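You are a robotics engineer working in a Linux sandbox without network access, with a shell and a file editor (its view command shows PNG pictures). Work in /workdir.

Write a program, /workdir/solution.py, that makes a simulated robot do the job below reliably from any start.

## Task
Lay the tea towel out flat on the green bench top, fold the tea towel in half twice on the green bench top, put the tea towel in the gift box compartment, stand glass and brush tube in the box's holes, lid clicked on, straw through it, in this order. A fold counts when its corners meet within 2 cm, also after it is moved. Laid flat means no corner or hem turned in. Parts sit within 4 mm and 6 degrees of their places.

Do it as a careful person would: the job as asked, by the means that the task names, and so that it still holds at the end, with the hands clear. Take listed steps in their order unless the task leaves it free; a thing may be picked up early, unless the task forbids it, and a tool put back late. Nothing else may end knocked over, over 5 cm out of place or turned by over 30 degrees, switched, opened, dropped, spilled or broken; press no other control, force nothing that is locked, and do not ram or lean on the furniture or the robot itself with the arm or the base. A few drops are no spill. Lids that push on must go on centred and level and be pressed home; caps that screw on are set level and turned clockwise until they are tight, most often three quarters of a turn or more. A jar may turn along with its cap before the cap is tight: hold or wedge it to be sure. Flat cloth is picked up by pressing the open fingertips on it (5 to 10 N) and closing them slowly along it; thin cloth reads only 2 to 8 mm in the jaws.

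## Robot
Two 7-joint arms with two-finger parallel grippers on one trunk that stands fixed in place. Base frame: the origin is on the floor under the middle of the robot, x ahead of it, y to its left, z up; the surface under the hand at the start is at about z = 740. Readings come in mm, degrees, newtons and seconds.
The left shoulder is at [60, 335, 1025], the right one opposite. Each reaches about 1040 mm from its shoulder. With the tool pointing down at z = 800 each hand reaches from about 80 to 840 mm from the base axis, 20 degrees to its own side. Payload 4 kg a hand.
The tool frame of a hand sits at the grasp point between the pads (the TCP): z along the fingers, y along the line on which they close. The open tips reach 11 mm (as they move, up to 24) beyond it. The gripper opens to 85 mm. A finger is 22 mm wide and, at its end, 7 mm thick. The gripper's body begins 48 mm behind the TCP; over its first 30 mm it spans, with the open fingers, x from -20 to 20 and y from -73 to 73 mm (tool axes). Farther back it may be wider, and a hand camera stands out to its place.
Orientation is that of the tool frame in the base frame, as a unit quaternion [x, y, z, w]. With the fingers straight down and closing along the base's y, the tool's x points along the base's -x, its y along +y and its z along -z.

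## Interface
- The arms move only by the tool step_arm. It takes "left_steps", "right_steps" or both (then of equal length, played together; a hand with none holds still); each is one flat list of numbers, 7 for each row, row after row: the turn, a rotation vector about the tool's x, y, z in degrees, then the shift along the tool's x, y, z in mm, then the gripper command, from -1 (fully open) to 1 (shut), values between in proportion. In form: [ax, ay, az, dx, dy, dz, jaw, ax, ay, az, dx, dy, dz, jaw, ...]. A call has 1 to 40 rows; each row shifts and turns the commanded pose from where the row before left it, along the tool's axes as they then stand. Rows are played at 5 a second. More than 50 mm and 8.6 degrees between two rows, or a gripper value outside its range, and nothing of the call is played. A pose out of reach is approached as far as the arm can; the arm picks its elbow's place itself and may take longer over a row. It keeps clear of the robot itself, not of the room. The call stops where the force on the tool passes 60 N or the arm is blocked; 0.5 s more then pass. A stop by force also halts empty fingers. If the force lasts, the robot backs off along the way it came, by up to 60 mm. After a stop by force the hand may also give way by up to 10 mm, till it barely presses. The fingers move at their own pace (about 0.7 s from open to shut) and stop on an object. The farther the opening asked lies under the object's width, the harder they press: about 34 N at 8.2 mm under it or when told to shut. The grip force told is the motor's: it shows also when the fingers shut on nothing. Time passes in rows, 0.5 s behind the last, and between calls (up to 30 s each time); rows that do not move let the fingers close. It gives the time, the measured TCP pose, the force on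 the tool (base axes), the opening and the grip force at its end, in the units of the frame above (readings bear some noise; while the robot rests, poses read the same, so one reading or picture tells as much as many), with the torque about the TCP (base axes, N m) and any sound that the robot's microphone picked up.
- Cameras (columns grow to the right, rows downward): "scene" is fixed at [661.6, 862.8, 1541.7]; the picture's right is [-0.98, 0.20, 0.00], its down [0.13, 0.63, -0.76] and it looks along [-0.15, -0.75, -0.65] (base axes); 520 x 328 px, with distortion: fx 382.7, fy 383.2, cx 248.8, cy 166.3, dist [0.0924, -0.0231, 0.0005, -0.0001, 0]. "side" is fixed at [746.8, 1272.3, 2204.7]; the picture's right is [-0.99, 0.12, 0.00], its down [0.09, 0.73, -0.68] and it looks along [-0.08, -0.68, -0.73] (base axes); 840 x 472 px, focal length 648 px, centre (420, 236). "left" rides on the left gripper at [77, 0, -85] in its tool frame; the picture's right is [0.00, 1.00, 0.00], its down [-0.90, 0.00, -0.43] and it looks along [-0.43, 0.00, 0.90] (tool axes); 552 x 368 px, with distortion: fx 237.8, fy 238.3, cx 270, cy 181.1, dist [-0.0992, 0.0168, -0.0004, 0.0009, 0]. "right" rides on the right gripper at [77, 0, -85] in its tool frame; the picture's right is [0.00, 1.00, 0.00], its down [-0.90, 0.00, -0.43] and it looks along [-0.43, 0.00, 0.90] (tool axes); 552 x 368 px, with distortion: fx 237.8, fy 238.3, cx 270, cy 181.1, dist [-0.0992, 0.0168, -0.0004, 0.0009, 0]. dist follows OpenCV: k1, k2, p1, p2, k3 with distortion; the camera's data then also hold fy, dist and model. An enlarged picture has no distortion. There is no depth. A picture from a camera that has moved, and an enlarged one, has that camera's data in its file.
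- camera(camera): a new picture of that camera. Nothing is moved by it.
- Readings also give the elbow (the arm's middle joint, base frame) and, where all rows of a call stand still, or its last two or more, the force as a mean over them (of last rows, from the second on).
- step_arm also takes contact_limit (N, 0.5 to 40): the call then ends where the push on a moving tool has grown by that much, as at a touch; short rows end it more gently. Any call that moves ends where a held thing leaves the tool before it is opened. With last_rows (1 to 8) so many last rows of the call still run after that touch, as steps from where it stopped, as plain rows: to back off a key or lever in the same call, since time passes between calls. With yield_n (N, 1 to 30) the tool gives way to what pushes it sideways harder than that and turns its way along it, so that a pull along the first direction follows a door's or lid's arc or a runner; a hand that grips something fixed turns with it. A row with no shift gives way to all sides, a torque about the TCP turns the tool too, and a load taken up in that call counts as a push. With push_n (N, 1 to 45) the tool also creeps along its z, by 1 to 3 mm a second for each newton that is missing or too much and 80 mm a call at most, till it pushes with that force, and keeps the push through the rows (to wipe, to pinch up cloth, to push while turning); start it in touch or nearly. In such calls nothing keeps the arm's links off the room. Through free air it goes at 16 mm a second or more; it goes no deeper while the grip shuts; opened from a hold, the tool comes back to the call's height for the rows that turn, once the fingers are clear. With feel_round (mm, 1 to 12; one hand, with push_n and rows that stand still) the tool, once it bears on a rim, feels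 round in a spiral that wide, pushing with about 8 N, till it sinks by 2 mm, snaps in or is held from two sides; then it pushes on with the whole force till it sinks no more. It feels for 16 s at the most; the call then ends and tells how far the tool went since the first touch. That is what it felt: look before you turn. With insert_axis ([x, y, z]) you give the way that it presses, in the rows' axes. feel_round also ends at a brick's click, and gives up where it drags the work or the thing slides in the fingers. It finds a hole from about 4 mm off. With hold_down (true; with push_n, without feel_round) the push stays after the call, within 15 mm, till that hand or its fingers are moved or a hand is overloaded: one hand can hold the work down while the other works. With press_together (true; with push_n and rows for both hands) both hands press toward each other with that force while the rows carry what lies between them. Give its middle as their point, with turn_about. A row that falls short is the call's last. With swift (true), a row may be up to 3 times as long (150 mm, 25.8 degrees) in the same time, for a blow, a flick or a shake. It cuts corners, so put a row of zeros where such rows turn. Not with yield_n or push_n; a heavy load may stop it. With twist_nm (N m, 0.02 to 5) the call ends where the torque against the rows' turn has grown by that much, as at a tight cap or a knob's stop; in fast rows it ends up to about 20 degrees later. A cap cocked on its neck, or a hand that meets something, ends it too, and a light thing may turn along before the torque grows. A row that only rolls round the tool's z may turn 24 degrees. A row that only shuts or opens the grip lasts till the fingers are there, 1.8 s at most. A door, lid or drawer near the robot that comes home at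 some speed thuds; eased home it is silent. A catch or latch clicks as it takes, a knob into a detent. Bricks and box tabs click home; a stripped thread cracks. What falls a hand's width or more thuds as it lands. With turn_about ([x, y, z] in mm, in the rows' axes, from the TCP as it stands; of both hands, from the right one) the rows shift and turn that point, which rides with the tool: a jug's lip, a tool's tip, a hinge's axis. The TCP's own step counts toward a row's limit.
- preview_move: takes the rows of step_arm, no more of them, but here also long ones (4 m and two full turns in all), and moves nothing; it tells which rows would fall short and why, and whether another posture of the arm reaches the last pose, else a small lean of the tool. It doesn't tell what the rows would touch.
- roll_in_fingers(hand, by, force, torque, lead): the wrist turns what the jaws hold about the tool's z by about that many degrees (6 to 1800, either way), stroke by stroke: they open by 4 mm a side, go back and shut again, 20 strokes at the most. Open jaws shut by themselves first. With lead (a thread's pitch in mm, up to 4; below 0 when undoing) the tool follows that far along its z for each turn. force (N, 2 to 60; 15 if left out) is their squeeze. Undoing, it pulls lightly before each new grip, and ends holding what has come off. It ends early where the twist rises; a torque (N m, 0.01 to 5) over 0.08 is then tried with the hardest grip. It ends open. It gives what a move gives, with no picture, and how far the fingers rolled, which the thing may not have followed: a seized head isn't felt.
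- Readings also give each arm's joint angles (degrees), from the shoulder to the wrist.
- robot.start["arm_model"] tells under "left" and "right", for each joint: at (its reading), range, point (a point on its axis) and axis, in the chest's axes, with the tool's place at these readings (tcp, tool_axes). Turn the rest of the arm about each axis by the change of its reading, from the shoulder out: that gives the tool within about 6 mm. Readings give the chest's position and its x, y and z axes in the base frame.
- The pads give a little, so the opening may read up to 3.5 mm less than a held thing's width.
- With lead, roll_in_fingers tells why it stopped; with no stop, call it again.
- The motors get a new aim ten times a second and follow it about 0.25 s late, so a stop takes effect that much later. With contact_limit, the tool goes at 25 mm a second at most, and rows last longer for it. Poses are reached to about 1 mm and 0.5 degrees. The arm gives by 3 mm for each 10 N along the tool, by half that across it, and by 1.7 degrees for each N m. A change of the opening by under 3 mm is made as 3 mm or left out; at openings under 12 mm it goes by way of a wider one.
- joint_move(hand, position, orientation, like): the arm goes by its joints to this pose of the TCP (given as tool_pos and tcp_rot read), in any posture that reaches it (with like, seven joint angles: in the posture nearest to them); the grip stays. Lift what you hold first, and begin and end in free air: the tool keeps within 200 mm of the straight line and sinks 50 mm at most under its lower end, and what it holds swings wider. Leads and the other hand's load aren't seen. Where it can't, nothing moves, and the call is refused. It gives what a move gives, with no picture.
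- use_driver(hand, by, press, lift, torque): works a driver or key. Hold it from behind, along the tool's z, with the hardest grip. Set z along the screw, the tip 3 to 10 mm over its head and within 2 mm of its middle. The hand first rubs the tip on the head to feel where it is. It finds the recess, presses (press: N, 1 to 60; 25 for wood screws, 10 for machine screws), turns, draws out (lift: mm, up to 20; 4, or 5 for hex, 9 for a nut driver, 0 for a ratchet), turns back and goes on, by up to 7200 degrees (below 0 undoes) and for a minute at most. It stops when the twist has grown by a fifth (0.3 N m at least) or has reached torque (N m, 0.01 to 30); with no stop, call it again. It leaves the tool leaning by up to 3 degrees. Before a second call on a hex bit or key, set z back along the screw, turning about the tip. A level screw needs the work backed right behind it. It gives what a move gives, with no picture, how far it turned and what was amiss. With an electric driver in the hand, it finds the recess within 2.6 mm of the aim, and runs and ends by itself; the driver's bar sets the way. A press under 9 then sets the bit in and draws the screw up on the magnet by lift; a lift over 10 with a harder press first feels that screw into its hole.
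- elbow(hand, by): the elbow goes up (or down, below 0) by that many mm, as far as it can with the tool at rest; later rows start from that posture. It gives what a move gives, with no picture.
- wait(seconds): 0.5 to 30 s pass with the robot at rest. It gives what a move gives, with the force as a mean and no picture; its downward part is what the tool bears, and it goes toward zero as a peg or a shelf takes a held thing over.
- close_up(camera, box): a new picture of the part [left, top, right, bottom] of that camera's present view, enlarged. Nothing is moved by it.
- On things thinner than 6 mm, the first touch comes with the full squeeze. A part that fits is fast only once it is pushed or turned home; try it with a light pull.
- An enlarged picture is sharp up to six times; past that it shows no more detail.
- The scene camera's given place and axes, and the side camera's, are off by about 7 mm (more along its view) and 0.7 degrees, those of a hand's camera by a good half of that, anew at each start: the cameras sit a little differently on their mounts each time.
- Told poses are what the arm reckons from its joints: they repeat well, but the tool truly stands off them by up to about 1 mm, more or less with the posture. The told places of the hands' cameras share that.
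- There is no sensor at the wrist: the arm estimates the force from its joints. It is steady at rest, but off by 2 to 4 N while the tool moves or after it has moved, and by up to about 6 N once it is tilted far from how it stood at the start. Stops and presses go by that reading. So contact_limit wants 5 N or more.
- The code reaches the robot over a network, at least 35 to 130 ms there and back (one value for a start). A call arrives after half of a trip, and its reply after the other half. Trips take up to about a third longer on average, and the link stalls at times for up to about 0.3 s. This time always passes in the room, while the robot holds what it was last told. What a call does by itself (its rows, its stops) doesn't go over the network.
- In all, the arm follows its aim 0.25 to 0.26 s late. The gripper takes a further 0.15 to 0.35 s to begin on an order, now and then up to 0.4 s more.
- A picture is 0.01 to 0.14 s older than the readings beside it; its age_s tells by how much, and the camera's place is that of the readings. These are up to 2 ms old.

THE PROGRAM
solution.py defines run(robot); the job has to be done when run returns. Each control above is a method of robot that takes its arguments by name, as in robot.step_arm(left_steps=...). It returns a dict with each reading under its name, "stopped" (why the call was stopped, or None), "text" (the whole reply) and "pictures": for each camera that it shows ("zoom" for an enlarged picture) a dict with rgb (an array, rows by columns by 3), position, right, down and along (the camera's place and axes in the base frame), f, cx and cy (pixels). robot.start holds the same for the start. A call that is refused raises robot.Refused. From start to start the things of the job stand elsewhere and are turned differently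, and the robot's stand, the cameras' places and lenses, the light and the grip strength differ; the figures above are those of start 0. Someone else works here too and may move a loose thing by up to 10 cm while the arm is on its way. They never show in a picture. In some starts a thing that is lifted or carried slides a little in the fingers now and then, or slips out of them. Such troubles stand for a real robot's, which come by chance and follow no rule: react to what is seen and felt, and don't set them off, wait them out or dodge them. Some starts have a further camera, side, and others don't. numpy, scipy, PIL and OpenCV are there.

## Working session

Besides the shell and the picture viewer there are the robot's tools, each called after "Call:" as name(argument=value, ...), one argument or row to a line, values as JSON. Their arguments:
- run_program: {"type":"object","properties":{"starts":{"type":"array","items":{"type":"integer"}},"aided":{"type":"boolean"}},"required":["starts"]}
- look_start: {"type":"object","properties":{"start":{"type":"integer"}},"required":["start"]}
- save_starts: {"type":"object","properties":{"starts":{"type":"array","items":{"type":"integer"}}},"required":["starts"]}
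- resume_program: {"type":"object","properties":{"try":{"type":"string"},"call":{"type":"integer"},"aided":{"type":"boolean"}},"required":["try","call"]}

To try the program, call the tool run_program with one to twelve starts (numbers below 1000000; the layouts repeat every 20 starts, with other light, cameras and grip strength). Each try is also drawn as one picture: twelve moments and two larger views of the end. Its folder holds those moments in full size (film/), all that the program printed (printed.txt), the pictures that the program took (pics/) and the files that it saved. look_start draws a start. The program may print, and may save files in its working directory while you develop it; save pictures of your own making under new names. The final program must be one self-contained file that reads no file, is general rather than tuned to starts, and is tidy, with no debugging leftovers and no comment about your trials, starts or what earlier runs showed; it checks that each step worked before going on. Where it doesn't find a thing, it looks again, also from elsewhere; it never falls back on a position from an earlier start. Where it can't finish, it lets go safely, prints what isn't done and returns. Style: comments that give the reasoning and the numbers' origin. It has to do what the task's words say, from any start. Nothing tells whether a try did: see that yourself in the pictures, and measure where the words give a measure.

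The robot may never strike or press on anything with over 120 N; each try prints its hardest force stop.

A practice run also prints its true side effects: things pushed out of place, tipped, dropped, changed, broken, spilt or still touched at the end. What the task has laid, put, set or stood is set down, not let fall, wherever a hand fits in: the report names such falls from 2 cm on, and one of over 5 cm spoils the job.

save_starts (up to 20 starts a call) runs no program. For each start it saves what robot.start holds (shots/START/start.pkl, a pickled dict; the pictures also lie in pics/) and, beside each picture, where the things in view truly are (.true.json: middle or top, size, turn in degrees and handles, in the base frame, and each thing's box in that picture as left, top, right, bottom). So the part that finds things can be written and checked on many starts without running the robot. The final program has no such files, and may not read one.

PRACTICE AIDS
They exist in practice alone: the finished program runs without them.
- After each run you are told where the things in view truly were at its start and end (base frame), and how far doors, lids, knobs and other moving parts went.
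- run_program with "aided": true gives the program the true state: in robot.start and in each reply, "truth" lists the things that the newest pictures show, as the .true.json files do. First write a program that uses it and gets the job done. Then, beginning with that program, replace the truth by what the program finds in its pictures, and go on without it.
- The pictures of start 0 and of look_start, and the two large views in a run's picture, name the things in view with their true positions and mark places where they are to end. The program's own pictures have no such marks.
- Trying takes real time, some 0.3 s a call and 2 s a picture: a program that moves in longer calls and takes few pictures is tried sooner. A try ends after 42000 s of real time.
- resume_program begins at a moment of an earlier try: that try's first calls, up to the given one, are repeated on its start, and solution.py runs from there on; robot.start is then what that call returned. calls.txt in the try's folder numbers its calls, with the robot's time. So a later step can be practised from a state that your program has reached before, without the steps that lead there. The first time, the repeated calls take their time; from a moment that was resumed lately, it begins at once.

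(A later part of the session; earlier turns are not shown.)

```bash
cd /workdir && ls f dev && wc -l f/*.py && cat f/a_head.py f/b_picture.py f/c_arms.py
```

```text
dev:
base.py
clamp.py
cloth.py
colstat.py
dry10.py
dry11.py
dry5.py
dry6.py
dry8.py
dry9.py
dryc.py
exp10a.py
exp11a.py
exp2.py
exp3.py
exp4.py
exp5.py
exp6.py
exp7.py
exp8.py
exp9a.py
fake.py
geo.py
holes.py
kin.py
lp.py
mont.py
rect.py
second.py
showl.py
showz.py
sum4.sh
survey.py
tfind.py
ttowel.py
var.sh

f:
a_head.py
b_picture.py
build.sh
c_arms.py
d_eyes.py
e_scene.py
f_towel.py
g_cloth.py
g_steps.py
h_rigid.py
t_cloth.py
t_full.py
t_rigid.py
   57 f/a_head.py
   85 f/b_picture.py
  161 f/c_arms.py
  170 f/d_eyes.py
   62 f/e_scene.py
   97 f/f_towel.py
  210 f/g_cloth.py
  344 f/g_steps.py
  203 f/h_rigid.py
   12 f/t_cloth.py
   26 f/t_full.py
    8 f/t_rigid.py
 1435 total
"""Pack a gift box: flatten and twice fold a tea towel, then stand glass, brush tube, lid and straw."""
import re
from collections import namedtuple

import cv2
import numpy as np
from scipy.optimize import least_squares
from scipy.spatial.transform import Rotation

BENCH = 740.0
SHOULDER = {'left': np.array([60., 335., 1025.]), 'right': np.array([60., -335., 1025.])}
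HANDS = ('left', 'right')
KEEP = np.nan  # in an aim: leave this value as it is


class Failed(Exception):
    """A step did not work."""


# ---------------------------------------------------------------- plane geometry

def unit(v):
    v = np.asarray(v, float)
    return v / (np.linalg.norm(v) + 1e-9)


def length(v):
    return float(np.linalg.norm(v))


def toward(angle):
    """Unit vector(s) of a heading in degrees."""
    return np.stack([np.cos(np.radians(angle)), np.sin(np.radians(angle))], -1)


def heading(v):
    return float(np.degrees(np.arctan2(v[1], v[0])))


def left_of(v):
    return np.array([-v[1], v[0]])


def turned(v, angle):
    c, s = toward(angle)
    return np.array([c * v[0] - s * v[1], s * v[0] + c * v[1]])


def nearest(angle, to, period=360):
    """The angle, changed by whole periods so that it comes nearest to another."""
    return to + (angle - to + period / 2) % period - period / 2


import time, pickle, traceback  #DBG
T0 = time.time(); CFG = {}; NSHOT = [0]  #DBG
def log(*a):  #DBG
    open('log.txt', 'a').write(' '.join(str(np.round(x, 1).tolist()) if isinstance(x, (np.ndarray, float)) else str(x) for x in a) + '\n')  #DBG
# ---------------------------------------------------------------- pictures

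class Picture:
    """One camera picture with its geometry. mount is the camera's shift (mm) and turn (degrees)
    against its told place, in its own axes."""

    def __init__(self, data, mount=np.zeros(6), gain=np.ones(3)):
        self.data = data
        self.rgb = data['rgb'].astype(np.float32) * np.float32(gain) if 'rgb' in data else None
        told = np.array([data['right'], data['down'], data['along']], float)
        self.position = np.array(data['position'], float) + mount[:3] @ told
        self.axes = Rotation.from_rotvec(mount[3:], degrees=True).as_matrix() @ told
        self.focal = np.array([data['f'], data.get('fy', data['f'])])
        self.centre = np.array([data['cx'], data['cy']])
        self.dist = np.array(data.get('dist', np.zeros(5)), float)

    def _bend(self, q):
        k1, k2, p1, p2, _ = self.dist
        x, y = q[..., 0], q[..., 1]
        r2 = x * x + y * y
        g = 1 + k1 * r2 + k2 * r2 * r2
        return np.stack([x * g + 2 * p1 * x * y + p2 * (r2 + 2 * x * x),
                         y * g + p1 * (r2 + 2 * y * y) + 2 * p2 * x * y], -1)

    def pixel(self, xy, z):
        """Where points at height z show; points behind or far beside the view land off the picture."""
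        xy = np.asarray(xy, float)
        d = (np.concatenate([xy, np.broadcast_to(z, xy.shape[:-1])[..., None]], -1) - self.position) @ self.axes.T
        q = np.clip(d[..., :2] / np.maximum(d[..., 2:], 1e-3), -3, 3)
        return self.centre + self.focal * self._bend(q)

    def place(self, pixel, z):
        """The points at height z that show at these pixels."""
        seen = (np.asarray(pixel, float) - self.centre) / self.focal
        q = seen
        for _ in range(8):
            q = q + seen - self._bend(q)
        ray = q @ self.axes[:2] + self.axes[2]
        return self.position[:2] + ray[..., :2] * ((z - self.position[2]) / ray[..., 2:])

    def colour(self, xy, z):
        """Colours on a 2D array of points at height z; NaN outside the picture."""
        uv = (self.pixel(xy, z) - 0.5).astype(np.float32)
        return cv2.remap(self.rgb, uv[..., 0], uv[..., 1], cv2.INTER_LINEAR, borderValue=(np.nan,) * 3)

    def circle(self, near, z, radius, search, line=0.0):
        """Finds a level circle within search mm of near: an edge, or a dark line that many mm wide.
        Gives its centre, the share of its round that was seen, its radius and the points seen."""
        step = max(0.25, (self.position[2] - z) / self.focal[0] / 2)
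        smooth = max(2 * step, 0.6)

        def strength(centres, radii, angles):
            rays = toward(angles)[:, None, :]
            at = lambda more: self.colour((centres[:, None, None, :] + rays * (radii + more)[:, None])
                                          .reshape(len(centres), -1, 2), z)
            if line:
                inside = (at(-line / 3) + at(0) + at(line / 3)) / 3
                s = (np.minimum(at(-line - smooth / 2), at(line + smooth / 2)) - inside).mean(-1)
            else:
                s = np.linalg.norm(at(smooth) - at(-smooth), axis=-1)
            return np.nan_to_num(s).clip(0).reshape(len(centres), len(angles), len(radii))

        # The votes saturate, so that a whole faint circle beats a part of a strong one.
        span = np.arange(-search, search + 0.01, smooth)
        grid = np.stack(np.meshgrid(span, span), -1).reshape(-1, 2)[:32000] + near
        votes = np.tanh(strength(grid, np.array([radius]), np.arange(0, 360, 10.)) / 25).mean((1, 2))
        centre, size = grid[np.argmax(votes)], radius
        angles = np.arange(0, 360, 5.)
        for band in (2.5 * smooth, 2 * smooth):
            radii = size + np.linspace(-band, band, 21)
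            s = strength(centre[None], radii, angles)[0]
            top = s.argmax(1)
            good = (s.max(1) > 10) & (top > 0) & (top < 20)
            if good.sum() < 15:
                return centre, 0.0, size, None
            weight = (s - 0.7 * s.max(1, keepdims=True)).clip(0) * (abs(np.arange(21) - top[:, None]) < 6) + 1e-9
            points = (centre + toward(angles) * (weight @ radii / weight.sum(1))[:, None])[good]
            miss = lambda p: np.linalg.norm(points - p[:2], axis=1) - p[2]
            fit = least_squares(lambda p: np.r_[miss(p), 0.5 * (p[2] - radius)], [*centre, size],
                                loss='cauchy', f_scale=0.3 * smooth).x
            centre, size = fit[:2], fit[2]
        on = abs(miss(fit)) < 0.8 * smooth
        return centre, on.sum() / len(angles), size, points[on]


# ---------------------------------------------------------------- arms
# An aim is [x, y, z, yaw, lean x, lean y, opening]: the TCP, the hand's turn about the vertical
# (its camera then lies toward yaw + 180), the way and angle by which the fingers point off the
# vertical, and the opening. Yaws do not wrap: the left wrist turns through about 60..330 degrees,
# the right one through -330..-60.

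CAMERA = np.array([77., 0., -85.])  # in the tool frame
CAMERA_TILT = 25.5  # a hand leaned by this much toward its camera's side looks straight down
WRIST_BACK = 309.5  # from the TCP to the wrist's centre, by the arm model
WRIST_REACH = 710.0  # shoulder to wrist: 735 with the elbow straight, less a reserve


def orientation(yaw, lean_x=0., lean_y=0.):
    return (Rotation.from_rotvec([lean_y, -lean_x, 0], degrees=True)
            * Rotation.from_euler('z', yaw, degrees=True) * Rotation.from_quat([0, 1, 0, 0]))


def finger_axis(lean):
    angle = np.radians(np.linalg.norm(lean, axis=-1, keepdims=True))
    return np.concatenate([np.radians(lean) * np.sinc(angle / np.pi), -np.cos(angle)], -1)


def tip_length(opening):
    """How far the fingertips reach beyond the TCP: 24 shut and 11 open, as they swing on 57 mm links."""
    return 24 - 57.15 + np.sqrt(57.15 ** 2 - (opening / 2 - 5.5) ** 2)


def lean_to_reach(hand, point, lean=(0., 0.), way=None, reach=WRIST_REACH):
    """The lean, increased along way (away from the shoulder if None) until the point is in reach."""
    way = unit(np.asarray(point[:2]) - SHOULDER[hand][:2] if way is None else way)
    leans = np.asarray(lean) + np.arange(0, 60, 0.5)[:, None] * way
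    needs = np.linalg.norm(point - WRIST_BACK * finger_axis(leans) - SHOULDER[hand], axis=1)
    return leans[int(np.argmin(np.maximum(needs, reach)))]


def view_aim(xy, z, yaw, tilt=CAMERA_TILT, opening=85.):
    """The aim that puts the hand's camera at xy, z."""
    lean = -tilt * toward(yaw)
    return np.array([*(np.array([*xy, z]) - orientation(yaw, *lean).apply(CAMERA)), yaw, *lean, opening])


class Arms:
    """Plays paths of aims as rows of step_arm."""

    def __init__(self, robot):
        self.robot, self.state, self.heard = robot, robot.start, ''
        self.aim = {}
        for hand in HANDS:
            # The last joint's angle, counted from the forearm's heading, tells on which turn the yaw is.
            roll = (180 - self.state[hand + '_joint angles'][6]) * (1 if hand == 'left' else -1)
            yaw = heading(self.position(hand) - self.state[hand + '_elbow']) + roll
            self.aim[hand] = np.array([0, 0, 0, yaw, 0, 0, self.opening(hand)], float)
            self._aim_as_measured(hand)

    def position(self, hand):
        return np.array(self.state[hand + '_tool_pos'], float)

    def rotation(self, hand):
        return Rotation.from_quat(self.state[hand + '_tcp_rot'])

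    def opening(self, hand):
        return self.state[hand + '_gripper_width']

    def force(self, hand):
        return np.array(self.state[hand + '_wrist_force'], float)

    def tip(self, hand):
        return self.position(hand) + self.rotation(hand).apply([0, 0, tip_length(self.aim[hand][6])])

    def shifted(self, hand, dx=0., dy=0., dz=0., opening=KEEP):
        return np.array([*(self.aim[hand][:3] + [dx, dy, dz]), *self.aim[hand][3:6], opening])

    def _aim_as_measured(self, hand):
        down = self.rotation(hand).apply([0, 0, 1])
        lean = unit(down[:2]) * np.degrees(np.arccos(min(1, -down[2])))
        yaw = 180 - (orientation(180, *lean).inv() * self.rotation(hand)).as_rotvec(degrees=True)[2]
        self.aim[hand] = np.array([*self.position(hand), nearest(yaw, self.aim[hand][3]), *lean, self.aim[hand][6]])

    def _rows(self, paths, speed):
        """Cuts the paths into rows of at most speed mm and 8 degrees; the hands reach their aims together."""
        rows = {hand: [self.aim[hand]] for hand in paths}
        for k in range(max(map(len, paths.values()))):
            steps = {hand: np.nan_to_num(path[min(k, len(path) - 1)] - rows[hand][-1]) for hand, path in paths.items()}
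            pace = speed[k] if np.ndim(speed) else speed
            count = int(np.ceil(max(max(1, length(s[:3]) / pace, length(s[3:6]) / 8) for s in steps.values()) - 1e-6))
            for hand, step in steps.items():
                start = rows[hand][-1]
                rows[hand] += [start + step * (i + 1) / count for i in range(count)]
        return {hand: aims[1:] for hand, aims in rows.items()}

    def _play(self, rows, **options):
        for hand, aims in rows.items():
            steps = []
            for aim in aims:
                into_tool = orientation(*self.aim[hand][3:6]).inv()
                steps += [*(into_tool * orientation(*aim[3:6])).as_rotvec(degrees=True),
                          *into_tool.apply(aim[:3] - self.aim[hand][:3]), np.clip(1 - aim[6] / 42.5, -1, 1)]
                self.aim[hand] = aim.copy()
            options[hand + '_steps'] = [float(s) for s in steps]
        self.state = self.robot.step_arm(**options)
        self.heard += str(self.state.get('heard', ''))
        if self.state['stopped'] and 'as much as was asked' not in self.state['stopped']: log('  STOP', self.state['stopped'][:150])  #DBG
        extra = [l for l in self.state['text'].split('\n') if l and not l.startswith(('left_', 'right_', 'time_s', 'chest', 'truth', 'left joints', 'right joints', 'stopped in', 'stops so far'))]  #DBG
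        if extra: log('  TEXT', ' | '.join(extra)[:300])  #DBG
        return self.state['stopped']

    def _short(self, hands):
        return any(length(self.position(hand) - self.aim[hand][:3]) > 14 for hand in hands)

    def unwind(self, hand):
        """Near the trunk the shoulder or the wrist may swing over into its mirror posture, in which joints
        soon meet their ends. This brings an empty hand high over the bench and the arm back from there."""
        joints, side = self.state[hand + '_joint angles'], 1 if hand == 'left' else -1
        if joints[1] < 0 or max(abs(joints[2]), abs(joints[4])) > 125:
            log('  UNWIND', hand, joints)  #DBG
            self.move(may_stop=True, **{hand: [self.shifted(hand, dz=max(0, 1000 - self.aim[hand][2])),
                                               [480, 335 * side, 1100, 180 * side, 0, 0, KEEP]]})
            try:
                self.state = self.robot.joint_move(hand=hand, position=[480, 335 * side, 1100], like=[0, 25, 0, 80, 0, 75, 0],
                                                   orientation=orientation(180).as_quat().tolist())
            except self.robot.Refused:
                return
            self.aim[hand][3] = 180 * side
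            self._aim_as_measured(hand)
            log('  UNWOUND', self.state[hand + '_joint angles'])  #DBG

    def move(self, speed=45, rest=0, keep=False, may_stop=False, left=None, right=None, **options):
        """Moves through the aims of one hand or both and rests for so many rows. With keep, the next move
        goes on from the commanded pose, which keeps up a press; else from the measured one, which
        takes up the arm's error. Gives the reason of a stop; without may_stop, a stop is a failure."""
        paths = {hand: np.atleast_2d(np.array(path, float))
                 for hand, path in zip(HANDS, (left, right)) if path is not None}
        rows = {hand: aims + aims[-1:] * rest for hand, aims in self._rows(paths, speed).items()}
        stop = None
        while not stop and any(rows.values()):
            part = {hand: aims[:40] for hand, aims in rows.items()}
            stop, done = self._play(part, **options), 40
            if stop:
                row = re.search(r'row (\d+)', stop)
                done = int(row.group(1)) if row else 1
                for hand, aims in part.items():
                    self.aim[hand][[3, 6]] = aims[min(max(done, 1), len(aims)) - 1][[3, 6]]
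                    self._aim_as_measured(hand)
            elif not options and self._short(part):  # it may only be late, as when its elbow swings
                log('  SHORT', [(h, self.position(h), self.aim[h].round(), self.state[h + '_joint angles']) for h in part])  #DBG
                stop = self._play({hand: aims[-1:] * 5 for hand, aims in part.items()})
                stop = stop or ('the arm does not reach its aim' if self._short(part) else None)
            rows = {hand: aims[done:] for hand, aims in rows.items()}
            if stop and 'left the tool' in stop:
                # Also told when cloth merely shifts in the jaws: go on, the callers check their grips.
                stop = None
                if any(rows.values()):
                    rows = self._rows({hand: np.array(aims) for hand, aims in rows.items()}, 49)
        if stop or not (keep or 'contact_limit' in options):
            for hand in paths:
                self._aim_as_measured(hand)
        if stop and not may_stop:
            raise Failed(stop)
        return stop
```

```bash
cd /workdir && cat f/g_cloth.py
```

```text
# ---------------------------------------------------------------- handling cloth

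X, Y = np.array([1., 0.]), np.array([0., 1.])


def tip_aim(hand, xy, height, yaw, opening=0., lean=(0., 0.), way=None, reach=WRIST_REACH):
    """The aim that puts the fingertips' lowest edge at xy, height over the bench. The hand leans further
    along way if the reach asks for it."""
    lean = lean_to_reach(hand, np.array([*xy, BENCH + 24 + height]), lean, way, reach)
    tip = np.array([*xy, BENCH + height + 9 * np.sin(np.radians(length(lean)))])
    return np.array([*(tip - tip_length(opening) * finger_axis(lean)), yaw, *lean, opening])


def level_way(hand, xy, yaw):
    """The way in which a hand can lean for reach while both its fingertips stay level."""
    return toward(yaw) * np.sign(toward(yaw) @ (xy - SHOULDER[hand][:2]))


def with_jaw(aim, opening):
    """The gripper lags a row behind the arm, so it is often told the next row's opening."""
    return np.r_[aim[:6], opening]


def between(keys, parts):
    keys = np.array(keys, float)
    return [a + (b - a) * (i + 1) / parts for a, b in zip(keys, keys[1:]) for i in range(parts)]


def hover(arms, aims):
    """Brings hands to these aims from above; if they come from afar, then over the height of the straw."""
    def raised(hand, aim, z):
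        point = np.r_[aim[:2], max(aim[2], z)]
        return np.r_[point, aim[3], lean_to_reach(hand, point, aim[4:6], reach=725), aim[6]]

    paths = {}
    for hand, aim in aims.items():
        now = arms.aim[hand]
        clear = 950 if length(aim[:2] - now[:2]) > 200 and min(aim[1], now[1]) < 280 else 810
        paths[hand] = [raised(hand, now, clear), raised(hand, aim, clear), aim]
    arms.move(keep=True, **paths)


def holds(arms, hand):
    """Two layers read 2 to 3 mm in the jaws and four about 5; empty jaws read under 0.7."""
    return arms.aim[hand][6] == 0 and 0.9 < arms.opening(hand) < 25


# The middle between the fingertips goes from start to end while they shut from the opening; level
# is the height of what the cloth lies on.
Pinch = namedtuple('Pinch', 'start end yaw opening level', defaults=[0])
PRESS = 2.4  # mm under the bench's top, which gives 5 to 10 N


def tip_pinch(tip, way, usual_yaw, more):
    """Takes a corner that points along way from both its sides."""
    at = tip - (24 + 5 * more) * way
    return Pinch(at, at, nearest(heading(way), usual_yaw, 180), 58 + 8 * more)


def hem_pinch(corner, along, inward, usual_yaw, more):
    """Takes a hem beside its corner. The outer finger starts on the bench and pushes the hem up against
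    the inner one, which stays where it is."""
    opening = 52 + 8 * more
    start = corner + 24 * along + (opening / 2 - 6) * inward
    return Pinch(start, start + (opening / 2 - 4) * inward, nearest(heading(along), usual_yaw, 180), opening)


def pinch_aim(hand, spot, opening, height):
    travel, tilt = spot.end - spot.start, np.zeros(2)
    if length(travel):  # the outer finger has to be the lower one; the tilt also adds some reach
        tilt = lean_to_reach(hand, np.array([*spot.end, BENCH + 24]), 2 * unit(travel), travel, 724)
        outward = unit(travel) @ unit(spot.end - SHOULDER[hand][:2]) > 0.7
        tilt = unit(tilt) * min(length(tilt), 7 if outward else 2)
    at = spot.start + travel * min(1, (spot.opening - opening) / (spot.opening - 4))
    height += spot.level + 0.6 * np.radians(length(tilt)) * max(0, opening / 2 - 9)
    return tip_aim(hand, at, height, spot.yaw, opening, tilt, level_way(hand, spot.start, spot.yaw), 724)


def pinch(arms, spots):
    """Presses the open fingertips on the cloth, shuts them along it and lifts a little. Gives the hands that missed."""
    at = lambda height: {hand: pinch_aim(hand, spot, spot.opening, height) for hand, spot in spots.items()}
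    hover(arms, at(55))
    arms.move(speed=30, keep=True, **at(9))
    arms.move(speed=6, keep=True, **at(-PRESS))
    f0 = {h: arms.force(h)[2] for h in spots}  #DBG
    count, paths = int(np.ceil((max(spot.opening for spot in spots.values()) - 14) / 11.5)), {}
    for hand, spot in spots.items():
        openings = [*np.linspace(spot.opening, 14, count + 1), 0, 0]
        path = [with_jaw(pinch_aim(hand, spot, a, -PRESS), b) for a, b in zip(openings, openings[1:])]
        # Rows that stand still would wait for the fingers, so each one shifts a little.
        if length(spot.end - spot.start):
            path[0][:2] += 2 * unit(spot.end - spot.start)
        else:
            for i in range(count + 1):
                path[i][:2] += (2 if i == 0 else (-1) ** i) * toward(spot.yaw)
        paths[hand] = path + [pinch_aim(hand, spot, 0, height) for height in (2 - PRESS, 3, 13, 25)]
    arms.move(**paths)
    for h in spots: log('  PINCH', h, 'OK' if holds(arms, h) else 'MISS', spots[h].start, 'yaw', round(spots[h].yaw), 'W', spots[h].opening, 'lean', arms.aim[h][4:6], 'F', f0[h], 'w', arms.opening(h))  #DBG
    return [hand for hand in spots if not holds(arms, hand)]


def take(arms, spots_for):
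    """Pinches at spots_for(0); a hand that misses tries again, with a wider and deeper pinch."""
    todo = list(spots_for(0))
    for more in range(3):
        todo = pinch(arms, {hand: spots_for(more)[hand] for hand in todo})
        if not todo:
            return
    raise Failed('the towel could not be pinched')


def set_down(arms, hand):
    """Lowers the cloth that a hand holds to the bench, opens and rises."""
    xy, aim = arms.tip(hand)[:2], arms.aim[hand]
    slant = abs(arms.rotation(hand).apply([0, 1, 0])[2]) * 17
    at = lambda height, opening: tip_aim(hand, xy, height, aim[3], opening, aim[4:6])
    arms.move(**{hand: [at(15, 0), at(10, 0), with_jaw(at(10, 0), 34), at(11 + slant, 34), at(21 + slant, 34), at(85, 34)]})


class Line:
    """Both hands as they hold one line of the towel. A pose is x and y of the line's middle, the fingertips'
    height, the heading from the right hand to the left one, their distance, and the angle by which
    the fingers point away from the robot."""

    def __init__(self, arms):
        right, left = arms.tip('right'), arms.tip('left')
        middle, across = (right + left) / 2, (left - right)[:2]
        self.arms, self.span = arms, length(across)
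        self.pose = np.array([*middle[:2], middle[2] - BENCH, heading(across), self.span, 0])
        self.yaw = {hand: arms.aim[hand][3] - heading(across) for hand in HANDS}

    def _aim(self, hand, pose, opening=0.):
        xy = pose[:2] + (1 if hand == 'left' else -1) * pose[4] / 2 * toward(pose[3])
        lean = -pose[5] * left_of(toward(pose[3]))
        if hand == 'right':  # close to the trunk its wrist has to keep off the left shoulder
            lean = lean + unit(xy - SHOULDER[hand][:2]) * np.clip((300 - xy[0]) / 4, 0, 25) * np.clip(pose[2] / 120, 0, 1)
        return tip_aim(hand, xy, pose[2], pose[3] + self.yaw[hand], opening, lean, reach=705)

    def go(self, poses, speed, rest=0):
        paths = {hand: [] for hand in HANDS}
        for pose in poses:
            step = np.nan_to_num(pose - self.pose)
            way = length(step[:3]) + abs(np.radians(step[3])) * self.pose[4] / 2 + abs(step[4]) / 2
            count = int(np.ceil(max(1, way / speed, abs(step[3]) / 7, abs(step[5]) / 7)))
            for hand in HANDS:
                paths[hand] += [self._aim(hand, self.pose + step * (i + 1) / count) for i in range(count)]
            self.pose = self.pose + step
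        self.arms.move(speed=49, rest=rest, **paths)
        if not all(holds(self.arms, hand) for hand in HANDS):
            raise Failed('the towel slipped out of the fingers')

    def let_go(self, rows):
        """Each row gives the shift along x, the rise, the opening that the fingers have by then and the one
        they are told."""
        self.arms.move(**{hand: [with_jaw(self._aim(hand, self.pose + [ahead, 0, rise, 0, 0, 0], opening), told)
                                 for ahead, rise, opening, told in rows] for hand in HANDS})


def slide(arms, paths, height):
    """Presses the open fingertips on the cloth and slides it along the bench. A path is a start and an end,
    each x, y and yaw. All layers under the fingertips move as one."""
    at = lambda hand, p, z: tip_aim(hand, p[:2], z, p[2], 85, way=level_way(hand, np.array(p[:2]), p[2]), reach=705)
    hover(arms, {hand: at(hand, path[0], 60) for hand, path in paths.items()})
    arms.move(speed=30, keep=True, **{hand: at(hand, path[0], 16) for hand, path in paths.items()})
    arms.move(speed=6, keep=True, **{hand: at(hand, path[0], height) for hand, path in paths.items()})
    f0 = [arms.force(h)[2] for h in paths]  #DBG
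    steps = [np.subtract(end, start) for start, end in paths.values()]
    count = int(np.ceil(max(max(1, length(step[:2]) / 14, abs(step[2]) / 5) for step in steps)))
    arms.move(keep=True, rest=1, **{hand: [at(hand, p, height) for p in between(path, count)] for hand, path in paths.items()})
    log('  slide', [np.round(p).tolist() for p in paths.values()], 'F', f0, [arms.force(h).tolist() for h in paths])  #DBG
    arms.move(speed=[8, 40], **{hand: [at(hand, path[1], 14), at(hand, path[1], 70)] for hand, path in paths.items()})


def pad_aim(point, yaw, lean, opening):
    """For a leaned hand with one finger under the other: the aim that puts the lower pad's tip at a point."""
    across = orientation(yaw, *lean).apply([0, 1, 0])
    tcp = point - tip_length(opening) * finger_axis(lean) + opening / 2 * across * np.sign(across[2])
    return np.array([*tcp, yaw, *lean, opening])


def clamp(arms, at, under):
    """Takes cloth that stands out over the bench's edge by its faces, which unlike a pinch leaves its layers
    as they lie. The lower finger comes in under the cloth by so much, rises to at, and the upper one shuts on it."""
    aim = lambda back, rise, opening=80., tilt=57: pad_aim(np.array([at[0] - back, at[1], BENCH + rise]), 270, tilt * X, opening)
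    hover(arms, {'left': aim(60, 70, tilt=30)})
    arms.move(left=[aim(65, -5), aim(60, -under)], keep=True)
    arms.move(left=aim(0, -under), speed=14, keep=True)
    arms.move(left=[aim(0, -2, opening) for opening in np.linspace(80, 0, 8)] + [aim(0, rise, 0) for rise in (0, 2, 4)],
              speed=11, keep=True)
    log('  CLAMP', arms.opening('left'), arms.force('left'), [int(q) for q in arms.state['left_joint angles']])  #DBG
    if not holds(arms, 'left'):
        raise Failed("the towel could not be taken at the bench's edge")


def lead(arms, aims, speed, rest=0, **other):
    """Moves the cloth that the left hand holds."""
    arms.move(left=aims, speed=speed, rest=rest, keep=True, **other)
    if not holds(arms, 'left'):
        raise Failed('the towel slipped out of the fingers')


def unclamp(arms):
    """Opens a little and draws the lower finger out from under the cloth."""
    aim, tip = arms.aim['left'].copy(), arms.tip('left')
    at = lambda back, rise, opening=24: pad_aim(tip + [*(-back * unit(aim[4:6])), rise], aim[3], aim[4:6], opening)
    arms.move(left=[with_jaw(at(0, 2, 0), 24), at(1, 2), at(3, 2), at(10, 3), at(26, 12)], speed=10, keep=True)
    xy, height = arms.tip('left')[:2], arms.tip('left')[2] - BENCH
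    arms.move(left=[tip_aim('left', xy, height + up, aim[3], 24, share * aim[4:6]) for up, share in ((40, 0.8), (130, 0))], speed=35)
```

```bash
cd /workdir && cat f/g_steps.py
```

```text
# ---------------------------------------------------------------- the towel's steps
# The towel is worked on the free part of the bench, to the left of box and tray. The distances in
# the paths follow from its size: it hangs about 500 long from a corner, 270 from a long hem, 122
# from its middle line and 190 from its second crease.

CLAMP_Y = 640  # here the robot's stand leaves room under the bench's edge
FLOOR = BENCH + 4  # of the box


class TowelWork:

    def __init__(self, arms, eyes, box, tray):
        self.arms, self.eyes = arms, eyes
        for place in ((300, 660), (260, 620), (350, 700)):
            arms.move(left=view_aim(place, 1080, 180, 12))
            CFG['tag'] = 'edge'  #DBG
            self.edge = bench_edge(eyes.ahead())
            if self.edge:
                break
        else:
            raise Failed("the bench's edge was not found")
        self.keep_clear_of(box, tray)
        log('edge', self.edge, 'y0', self.y0)  #DBG

    def keep_clear_of(self, box, tray):
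        self.box = box
        self.y0 = max(190, np.vstack([box.corners, tray.corners])[:, 1].max() + 55)  # room for a hand beside them
        self.aside = np.array([self.edge + 150, self.y0 - 170, 1000, -135, 0, 0, 85])  # for the right hand

    def picture(self, centre, height, yaw=180, hand='left', **other):
        """A picture from height over centre. Leaned by 12 degrees, the clear part of the view spans 0.46 times
        the height ahead and back and 0.8 times it to each side. For reach, the hand looks on from further back."""
        for tilt in range(12, 40, 3):
            aim = view_aim(centre + height * np.tan(np.radians(tilt - 12)) * toward(yaw), BENCH + height, yaw, tilt)
            if length(aim[:3] - WRIST_BACK * finger_axis(aim[4:6]) - SHOULDER[hand]) < WRIST_REACH - 15:
                break
        self.arms.unwind(hand)
        hover(self.arms, {hand: aim, **other})
        return self.eyes.ahead(hand)

    def look(self, centre, height, z=CLOTH_TOP, overhang=0, **view):
        CFG['tag'] = tag = view.pop('tag')  #DBG
        towel = Towel(self.picture(centre, height, **view), centre, self.edge - overhang, self.box, z)
        t = self.eyes.fresh.get('tea towel'); c = towel.true = t and np.array(t['own_corners'])  #DBG
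        log(f'LOOK {NSHOT[0]}', tag, 't', self.arms.state['time_s'], 'real', round(time.time() - T0), towel.seen and ['whole' * towel.whole, round(float(towel.area) / LONG / SHORT, 2), towel.centre.round().tolist(), round(heading(towel.axis)), round(towel.long), round(towel.wide)])  #DBG
        if t: log('     true', c.astype(int).tolist(), 'open', str(t['lies_open']), 'top', t['top_z'], 'sides', [int(length(c[i] - c[(i + 1) % 4])) for i in range(4)], 'diag', int(length(c[0] - c[2])), int(length(c[1] - c[3])))  #DBG
        return towel

    def find(self, near, height=430, **options):
        """The whole towel, seen from about above its middle; looks from higher up and elsewhere if need be."""
        elsewhere = [(near, 540), ((self.edge + 200, 550), 540), ((self.edge + 450, 550), 500), ((self.edge + 300, 100), 540)]
        for place, high in [(near, height)] + elsewhere:
            towel = self.look(place, high, right=self.aside, **options)
            if towel.seen and not towel.whole:
                towel = self.look(towel.centre, high, **options)
            if towel.seen and towel.whole:
                return towel
        raise Failed('the towel was not found')

    # ------------------------------------------------------------ laying it flat

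    def in_reach(self, points):
        """Where the left hand can pinch with its fingers about upright."""
        distance = np.linalg.norm(points - SHOULDER['left'][:2], axis=1)
        return (distance > 260) & (distance < 800) & (points[:, 0] > self.edge + 15)

    def draw_out(self):
        """Lifts the towel that the left hand holds till it hangs free, and drags it down on the bench, away from
        the right hand. Gives the way of the drag."""
        arms = self.arms
        start, end = np.array([self.edge + 130, self.y0 + 10]), np.array([min(self.edge + 490, 725), min(self.y0 + 560, 800)])
        along, here = unit(end - start), arms.tip('left')[:2]
        high = lambda xy: tip_aim('left', xy, 548, 180 + heading(along), lean=30 * unit(xy - SHOULDER['left'][:2]))
        past_the_tray = [high(here), high(np.array([here[0], self.y0 + 60]))] if here[1] < self.y0 else []
        lead(arms, [arms.shifted('left', dz=100), *past_the_tray, high(start + 12 * along)], 45, rest=3)
        lead(arms, tip_aim('left', end, 28, 180 + heading(along)), 38)
        return along

    def loosen(self, xy, level):
        """Undoes folds: a pinch on top takes only the uppermost layer, and the others fall open under it."""
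        take(self.arms, lambda more: {'left': Pinch(xy, xy, 180 + heading(xy - SHOULDER['left'][:2]), 52 + 8 * more, level)})
        self.draw_out()
        set_down(self.arms, 'left')

    def open_up(self, towel, enough):
        """Draws the towel out by a corner. If it comes to lie longer than enough, its tail is the opposite corner,
        and from these two it is laid open with its length along y. Tells whether it came to that."""
        arms = self.arms
        tip, way = towel.tongue(self.in_reach)
        take(arms, lambda more: {'left': tip_pinch(tip, way, 200, more)})
        along = self.draw_out()
        held = arms.tip('left')[:2]
        towel = self.look(held - 450 * along, 330, yaw=heading(along) - 180, hand='right', tag='tail')
        tail = towel.farthest(-along) if towel.seen else held
        log('LONG', round(length(tail - held)), tail)  #DBG
        if length(tail - held) < enough:
            set_down(arms, 'left')
            return False
        # The right hand leans here and bears only on its fingertips' rear edges, so it takes hold further in.
        way = unit(towel.pointing(tail) + unit(tail - held))
        take(arms, lambda more: {'right': tip_pinch(tail - 7 * way, way, -125, more)})

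        # Hung from its diagonal and laid toward the robot, the towel shows its other corners as two peaks.
        line = Line(arms)
        span = min(464, line.span + 12)
        y = min(self.y0 + 20 + span / 2, 790 - span / 2)
        line.go([[KEEP, KEEP, 110, KEEP, KEEP, 0], [self.edge + 430, y, 270, 90, span, 0]], 40, rest=2)
        line.go([[self.edge + 95, y, 16, 90, span, 0]], 32)
        set_down(arms, 'left')
        held = arms.tip('right')[:2]
        towel = self.look((self.edge + 210, y + 30), 430, tag='diag')
        # The peak that shares a long hem with the held corner is the point farthest along that hem's heading.
        ring = [point for point in (towel.outline if towel.seen else []) if 345 < length(point - held) < 435]
        if not ring:
            raise Failed('no third corner was found')
        corner = max(ring, key=lambda point: point @ toward(25))
        along = unit(held - corner)
        log('THIRD', corner, round(length(held - corner)), towel.true is not None and (towel.true[:, :2] - corner)[np.argmin(np.linalg.norm(towel.true[:, :2] - corner, axis=1))])  #DBG
        take(arms, lambda more: {'left': hem_pinch(corner, along, -left_of(along), 240, more)})
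        self.lay(Line(arms), 1, LONG - 60)
        return True

    def lay(self, line, way, span):
        """Lets the towel hang from a long hem and drags it down on the bench, away from the robot (way 1) or toward it."""
        at = lambda x, height: [self.edge + x, self.y0 + LONG / 2, height, 90, span, 0]
        if way > 0:  # over the bench's edge, which turns the lower hem back
            line.go([[KEEP, KEEP, 130, KEEP, KEEP, 0], at(75, 317), at(-30, 307), at(-30, 217)], 38, rest=3)
            line.go([at(65, 202), at(320, 14)], 26)
        else:
            line.go([[KEEP, KEEP, 130, KEEP, KEEP, 0], at(470, 325)], 40, rest=4)
            line.go([at(450, 280), at(95, 14)], 26)
        # The hands go on as they open, so that the pinched hem unrolls ahead.
        line.let_go([(2 * way, 0, 0, 24), (12 * way, 0, 24, 48), (24 * way, 0, 48, 72), (36 * way, 0, 72, 72),
                     (38 * way, 0, 72, 72), (40 * way, 0, 72, 72), (40 * way, 20, 72, 72), (40 * way, 65, 72, 72)])

    def lay_again(self, right, left, way):
        """Takes the long hem between two corners; way is 1 for the far hem and -1 for the near one."""
        along = unit(left - right)
        take(self.arms, lambda more: {'right': hem_pinch(right, along, way * left_of(along), -90, more),
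                                      'left': hem_pinch(left, -along, way * left_of(along), 270, more)})
        line = Line(self.arms)
        self.lay(line, way, line.span - 1)

    def smooth(self, corners):
        """Dragged by the far hem, the towel is unrolled by the bench where it is turned under at the near one."""
        right, left = corners[0] + [-45, 55], corners[3] + [-35, -70]
        yaw = heading(right - SHOULDER['right'][:2]) - 180
        slide(self.arms, {'right': [[*right, yaw], [*(right + 55 * X), yaw]], 'left': [[*left, 180], [*(left + 55 * X), 180]]}, -0.5)

    def lay_flat(self):
        """Gives the flat towel's corners: right far, right near, left near, left far."""
        near, smoothed, enough = (self.edge + 210, 450), False, 468
        for _ in range(16):
            towel = self.find(near, tag='state')
            near, share = (self.edge + 200, self.y0 + LONG / 2), towel.area / (LONG * SHORT)
            corners = towel.corners(Y)
            patches = np.array([towel.corner_patch(corner) for corner in corners])
            sides = np.linalg.norm(corners - np.roll(corners, -1, axis=0), axis=1)  # right, near, left, far
            skew = length(corners[0] - corners[2]) - length(corners[1] - corners[3])
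            log('STATE', round(share, 2), 'patches', patches.astype(int).tolist(), 'sides', sides.astype(int).tolist(), 'skew', round(skew))  #DBG
            # A flat corner's patch shows 400 to 570 square mm.
            flat = share > 0.97 and patches.min() > 340 and min(sides[[0, 2]]) > SHORT - 12
            square_on = abs(towel.axis[1]) > 0.85
            if flat and square_on and abs(skew) < 20:
                return corners
            near_hem, far_hem = min(patches[1:3]) * (sides[1] > LONG - 30), min(patches[[0, 3]]) * (sides[3] > LONG - 30)
            smooth = square_on and share > 0.93 and far_hem > 340 and not (flat or smoothed)
            if share < 0.6 and towel.area > 0.88 * towel.long * towel.wide:
                self.loosen(towel.centre, 2)
                near = (self.edge + 350, 620)
            elif share < 0.7 or not square_on or max(sides[[1, 3]]) < LONG - 30:
                if not self.open_up(towel, enough):
                    near, enough = (self.edge + 350, 600), max(enough - 10, 440)
            elif smooth:
                self.smooth(corners)
            elif near_hem >= far_hem:
                self.lay_again(corners[1], corners[2], -1)
            else:
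                self.lay_again(corners[0], corners[3], 1)
            smoothed = smooth
        raise Failed('the towel does not lie flat')

    # ------------------------------------------------------------ folding

    def fold_once(self, corners):
        """Lifts the towel by its middle line, so that its halves hang together, and drags them down on the bench."""
        right, left = corners[:2].mean(0), corners[2:].mean(0)
        along = unit(left - right)
        across = heading(corners[0] - corners[1] + corners[3] - corners[2])
        spots = {'right': (right + 22 * along, across - 90), 'left': (left - 22 * along, across + 270)}
        take(self.arms, lambda more: {hand: Pinch(at, at, yaw, 46) for hand, (at, yaw) in spots.items()})
        line = Line(self.arms)
        hangs, x, y = SHORT / 2 - 23, self.edge + 205, self.y0 + LONG / 2
        at = lambda back, height, tilt=0: [x + back, y, height, 90, line.span - 2, tilt]
        line.go([[KEEP, KEEP, hangs + 35, KEEP, line.span - 2, 0], at(hangs + 70, hangs + 30)], 36, rest=3)
        line.go([at(hangs + 10, hangs - 25), at(hangs * 0.5, hangs * 0.45, 17), at(20, 24, 35), at(0, 12, 35)], 22)
        line.let_go([(0, 0, 0, 26)] + [(-0.57 * up, 0.82 * up, 26, 26) for up in (2, 6, 20, 45, 85)])
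        strip = self.find((x + 50, y), 380, tag='fold1')
        k = strip.corners(Y); log('FOLD1', [round(length(k[i] - k[i - 1])) for i in range(4)], strip.true is not None and sorted(np.round(a - b).tolist() for i, a in enumerate(strip.true) for b in strip.true[:i] if length(a - b) < 150))  #DBG
        if strip.long > LONG + 30 or strip.wide > SHORT / 2 + 25:
            raise Failed('the first fold is askew')
        return strip

    def near_end(self, x, z):
        """For the folded towel lying along x: its near end's right and left corner, and the way from there into it."""
        towel = self.look((x, CLAMP_Y), 400, z, overhang=50, yaw=250, right=self.aside, tag='end')
        if not (towel.seen and towel.whole):
            towel = self.find((x, CLAMP_Y), z=z, overhang=50, tag='end')
        axis = rectangle(towel.outline[towel.outline[:, 0] < towel.outline[:, 0].min() + 230])[1]
        return towel.corners(X)[:2], toward(nearest(heading(axis), 0, 90))

    def stand_out(self, ends, size, inside, z, height):
        """Slides the folded towel, size long, till its near end lies at each of the ends in turn, the last of
        them beyond the bench's edge. The fingertips bear on it inside mm from that end. Gives the end's corners."""
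        x = ends[0] + size / 2 + 40
        for attempt in range(len(ends) + 3):
            corners, along = self.near_end(x, z)
            middle, end = corners.mean(0), ends[min(attempt, len(ends) - 1)]
            log('  end', corners.round().tolist(), 'along', heading(along))  #DBG
            # An end that droops looks up to 8 mm shorter.
            if attempt >= len(ends) and -6 < middle[0] - end < 12 and abs(middle[1] - CLAMP_Y) < 30:
                return corners
            slide(self.arms, {'left': [[*(middle + inside * along), 180 + heading(along)], [end + inside, CLAMP_Y, 180]]}, height)
            x = end + size / 2
        raise Failed("the towel could not be slid to the bench's edge")

    def fold_again(self, strip):
        """A pinch would shift the layers. So the strip is slid round till one end stands out over the bench's
        edge, taken there and laid over on the other end."""
        arms, edge = self.arms, self.edge
        yaw = nearest(heading(strip.axis), 90, 180) + 90
        slide(arms, {'left': [[*strip.centre, yaw], [edge + 290, CLAMP_Y - 20, 270]]}, 0.5)
        corners = self.stand_out([edge + 20, edge - 24], LONG, 55, CLOTH_TOP, 0.5)
        beside = 62  # from the hems to the fingers; nearer to them, the corners flop over
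        at = np.array([edge - 6, corners[1, 1] - beside])
        clamp(arms, at, 42)
        held = lambda xy, height, tilt: tip_aim('left', xy, height, 270, lean=tilt * X)
        arc = lambda keys: [held(at + ahead * X, height, tilt) for ahead, height, tilt in between(keys, 3)]
        # First back, which draws the other end within reach of a hand that points toward the robot.
        lead(arms, arc([(0, 8, 57), (-64, 60, 55), (-142, 100, 50), (-85, 170, 20), (-10, 165, 0), (95, 110, -12)]), 30, rest=2)
        CFG['tag'] = 'far'  #DBG
        rest = Towel(self.eyes.close(at + 215 * X, BENCH + 7, 125), at + 215 * X, at[0] + 175, z=BENCH + 7)
        if not rest.seen:
            raise Failed("the strip's other end was not found")
        corner = rest.farthest(X + Y)
        end = rest.outline[abs(rest.outline[:, 1] - corner[1] + 35) < 25, 0].max()
        goal = np.array([end - CFG['flap'], corner[1] - beside])  # the flap in the jaws lands this far beyond them
        log('  far', corner, end, 'goal', goal, np.array(self.eyes.fresh.get('tea towel', {}).get('own_corners', 0)).astype(int).tolist())  #DBG
        # The flap has to fall forward, so the hand leans as far as its wrist can follow while it draws out.
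        wrist = lambda tilt: length([*(goal + 26 * X), BENCH + 20] - (WRIST_BACK + 24) * finger_axis(-tilt * X) - SHOULDER['left'])
        tilt = next((tilt for tilt in range(46, 25, -1) if wrist(tilt) < 712), 25)
        lead(arms, arc([(95, 110, -12), (150, 50, -tilt)]), 30)
        lead(arms, held(goal, 10, -tilt), 14)
        CFG['tag'] = 'f2over'; self.eyes.close(arms.tip('left')[:2], 750, 130); log('     over', tilt, arms.tip('left'), np.array(self.eyes.fresh.get('tea towel', {}).get('own_corners', 0)).astype(int).tolist(), [int(q) for q in arms.state['left_joint angles']])  #DBG
        unclamp(arms)
        stack = self.find(corner - [105, 70], 330, z=BENCH + 10, tag='fold2')
        self.report('FOLD2', stack.true)  #DBG
        if stack.long > LONG / 2 + 25 or stack.wide > SHORT / 2 + 25:
            raise Failed('the second fold is askew')

    def report(self, tag, c):  #DBG
        log(tag, c is not None and ['max', round(max(length(a - b) for a in c for b in c)), 'xy', round(max(length((a - b)[:2]) for a in c for b in c)), (c - [*c[:, :2].mean(0), 740]).round().astype(int).tolist()])  #DBG

    # ------------------------------------------------------------ into the box

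    def put_in_box(self):
        """The stack is slid till its second crease stands out over the bench's edge, taken there and dragged
        down into the compartment over its rim, which lays the layers straight."""
        arms = self.arms
        self.keep_clear_of(*survey(arms, self.eyes))
        corners = self.stand_out([self.edge - 28], LONG / 2, 75, BENCH + 12, 4)
        self.report('STACK', np.array(self.eyes.fresh['tea towel']['own_corners']) if 'tea towel' in self.eyes.fresh else None)  #DBG
        at = np.array([self.edge - 6, corners[:, 1].mean()])
        way = left_of(self.box.axis)
        way, hangs = way * np.sign(way @ (self.box.compartment - SHOULDER['left'][:2])), 190
        end = self.box.compartment - 76 * way
        clamp(arms, at, 30)
        rise = [(0, 8, 57), (-4, 110, 35), (66, hangs + 110, 10)]
        lead(arms, [tip_aim('left', at + ahead * X, height, 270, lean=tilt * X) for ahead, height, tilt in between(rise, 3)], 40)
        over = lambda ahead, height, tilt: tip_aim('left', end + ahead * way, height, 270 + heading(way), lean=tilt * way)
        beside_box = tip_aim('left', np.array([end[0], self.y0 + 100]), hangs + 110, 270, lean=10 * X)
        lead(arms, [beside_box, over(100, hangs + 110, 10), over(255, hangs + 85, 10), over(255, hangs + 12, 10)], 40, rest=4)
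        CFG['tag'] = 'hang'; self.eyes.wide(); self.report('HANG', np.array(self.eyes.fresh['tea towel']['own_corners']) if 'tea towel' in self.eyes.fresh else None)  #DBG
        keys = [(255, hangs + 12, 10), (180, hangs + 5, 10), (105, hangs * 0.55, 20), (25, 38, 28), (0, 18, 28)]
        lead(arms, [over(*key) for key in between(keys, 3)], 22)
        log('  laid', heading(way), [int(q) for q in arms.state['left_joint angles']], arms.force('left'))  #DBG
        unclamp(arms)
        stripes = self.stripes_in_box()
        c = np.array(self.eyes.fresh['tea towel']['own_corners']) if 'tea towel' in self.eyes.fresh else None; self.report('BOX', c)  #DBG
        if c is not None: log('     in frame', [np.round(turned(k[:2] - c[:, :2].mean(0), -heading(way))).astype(int).tolist() for k in c], np.round(turned(c[:, :2].mean(0) - self.box.compartment, -heading(way))), len(stripes) and rectangle(stripes)[2:])  #DBG
        if CFG.pop('force', 0): raise Failed('forced')  #DBG
        if not len(stripes):
            raise Failed('the towel is not in the box')

    def stripes_in_box(self):
        """The points in and close round the compartment that show the towel's red stripes, if there are any to speak of."""
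        grid = square(self.box.compartment, 200, 1.)
        CFG['tag'] = 'box'  #DBG
        red = is_red(self.picture(self.box.compartment, 340, 180 + nearest(heading(self.box.axis), 0, 180)).colour(grid, FLOOR + 8))
        offsets = grid - self.box.compartment
        red &= (abs(offsets @ self.box.axis) < 125) & (abs(offsets @ left_of(self.box.axis)) < 165)
        return grid[red & (red.sum() > 300)]

    # ------------------------------------------------------------ starting afresh

    def lay_down(self):
        """Lays the towel on the free bench if a hand still holds it, and brings both hands up."""
        arms = self.arms
        holder = next((hand for hand in HANDS if holds(arms, hand)), None)
        rests = {'left': np.array([self.edge + 200, 780, 1050, 180, 0, 0, 85]), 'right': self.aside - [0, 100, -50, 0, 0, 0, 0]}
        for hand in HANDS:
            if hand != holder:
                arms.move(may_stop=True, **{hand: [arms.shifted(hand, opening=max(34, arms.aim[hand][6])), arms.shifted(hand, dz=60)]})
                hover(arms, {hand: rests[hand]})
        if holder:
            at = lambda x, y, height: tip_aim(holder, np.array([self.edge + x, self.y0 + y]), height, 225 if holder == 'left' else -135)
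            arms.move(may_stop=True, speed=38, **{holder: [arms.shifted(holder, dz=80), at(170, 110, 480), at(300, 210, 30)]})
            set_down(arms, holder)
            hover(arms, {holder: rests[holder]})

    def take_out_of_box(self):
        self.keep_clear_of(*survey(self.arms, self.eyes))
        stripes = self.stripes_in_box()
        if len(stripes):
            offset = turned(rectangle(stripes)[0] - self.box.compartment, -heading(self.box.axis))
            self.loosen(self.box.compartment + turned(offset.clip([-40, -65], [40, 65]), heading(self.box.axis)), 7)


def pack_towel(arms, eyes, box, tray):
    """Whatever step fails, the towel is put down and begun anew."""
    work = TowelWork(arms, eyes, box, tray)
    for attempt in range(CFG['tries']):
        try:
            if attempt:
                work.take_out_of_box()
            work.fold_again(work.fold_once(work.lay_flat()))
            return work.put_in_box()
        except Failed as error:
            log('FAILED', error, [l.strip() for l in traceback.format_exc().split('\n') if ', in ' in l][1:])  #DBG
            trouble = error
            work.lay_down()
    raise trouble
```

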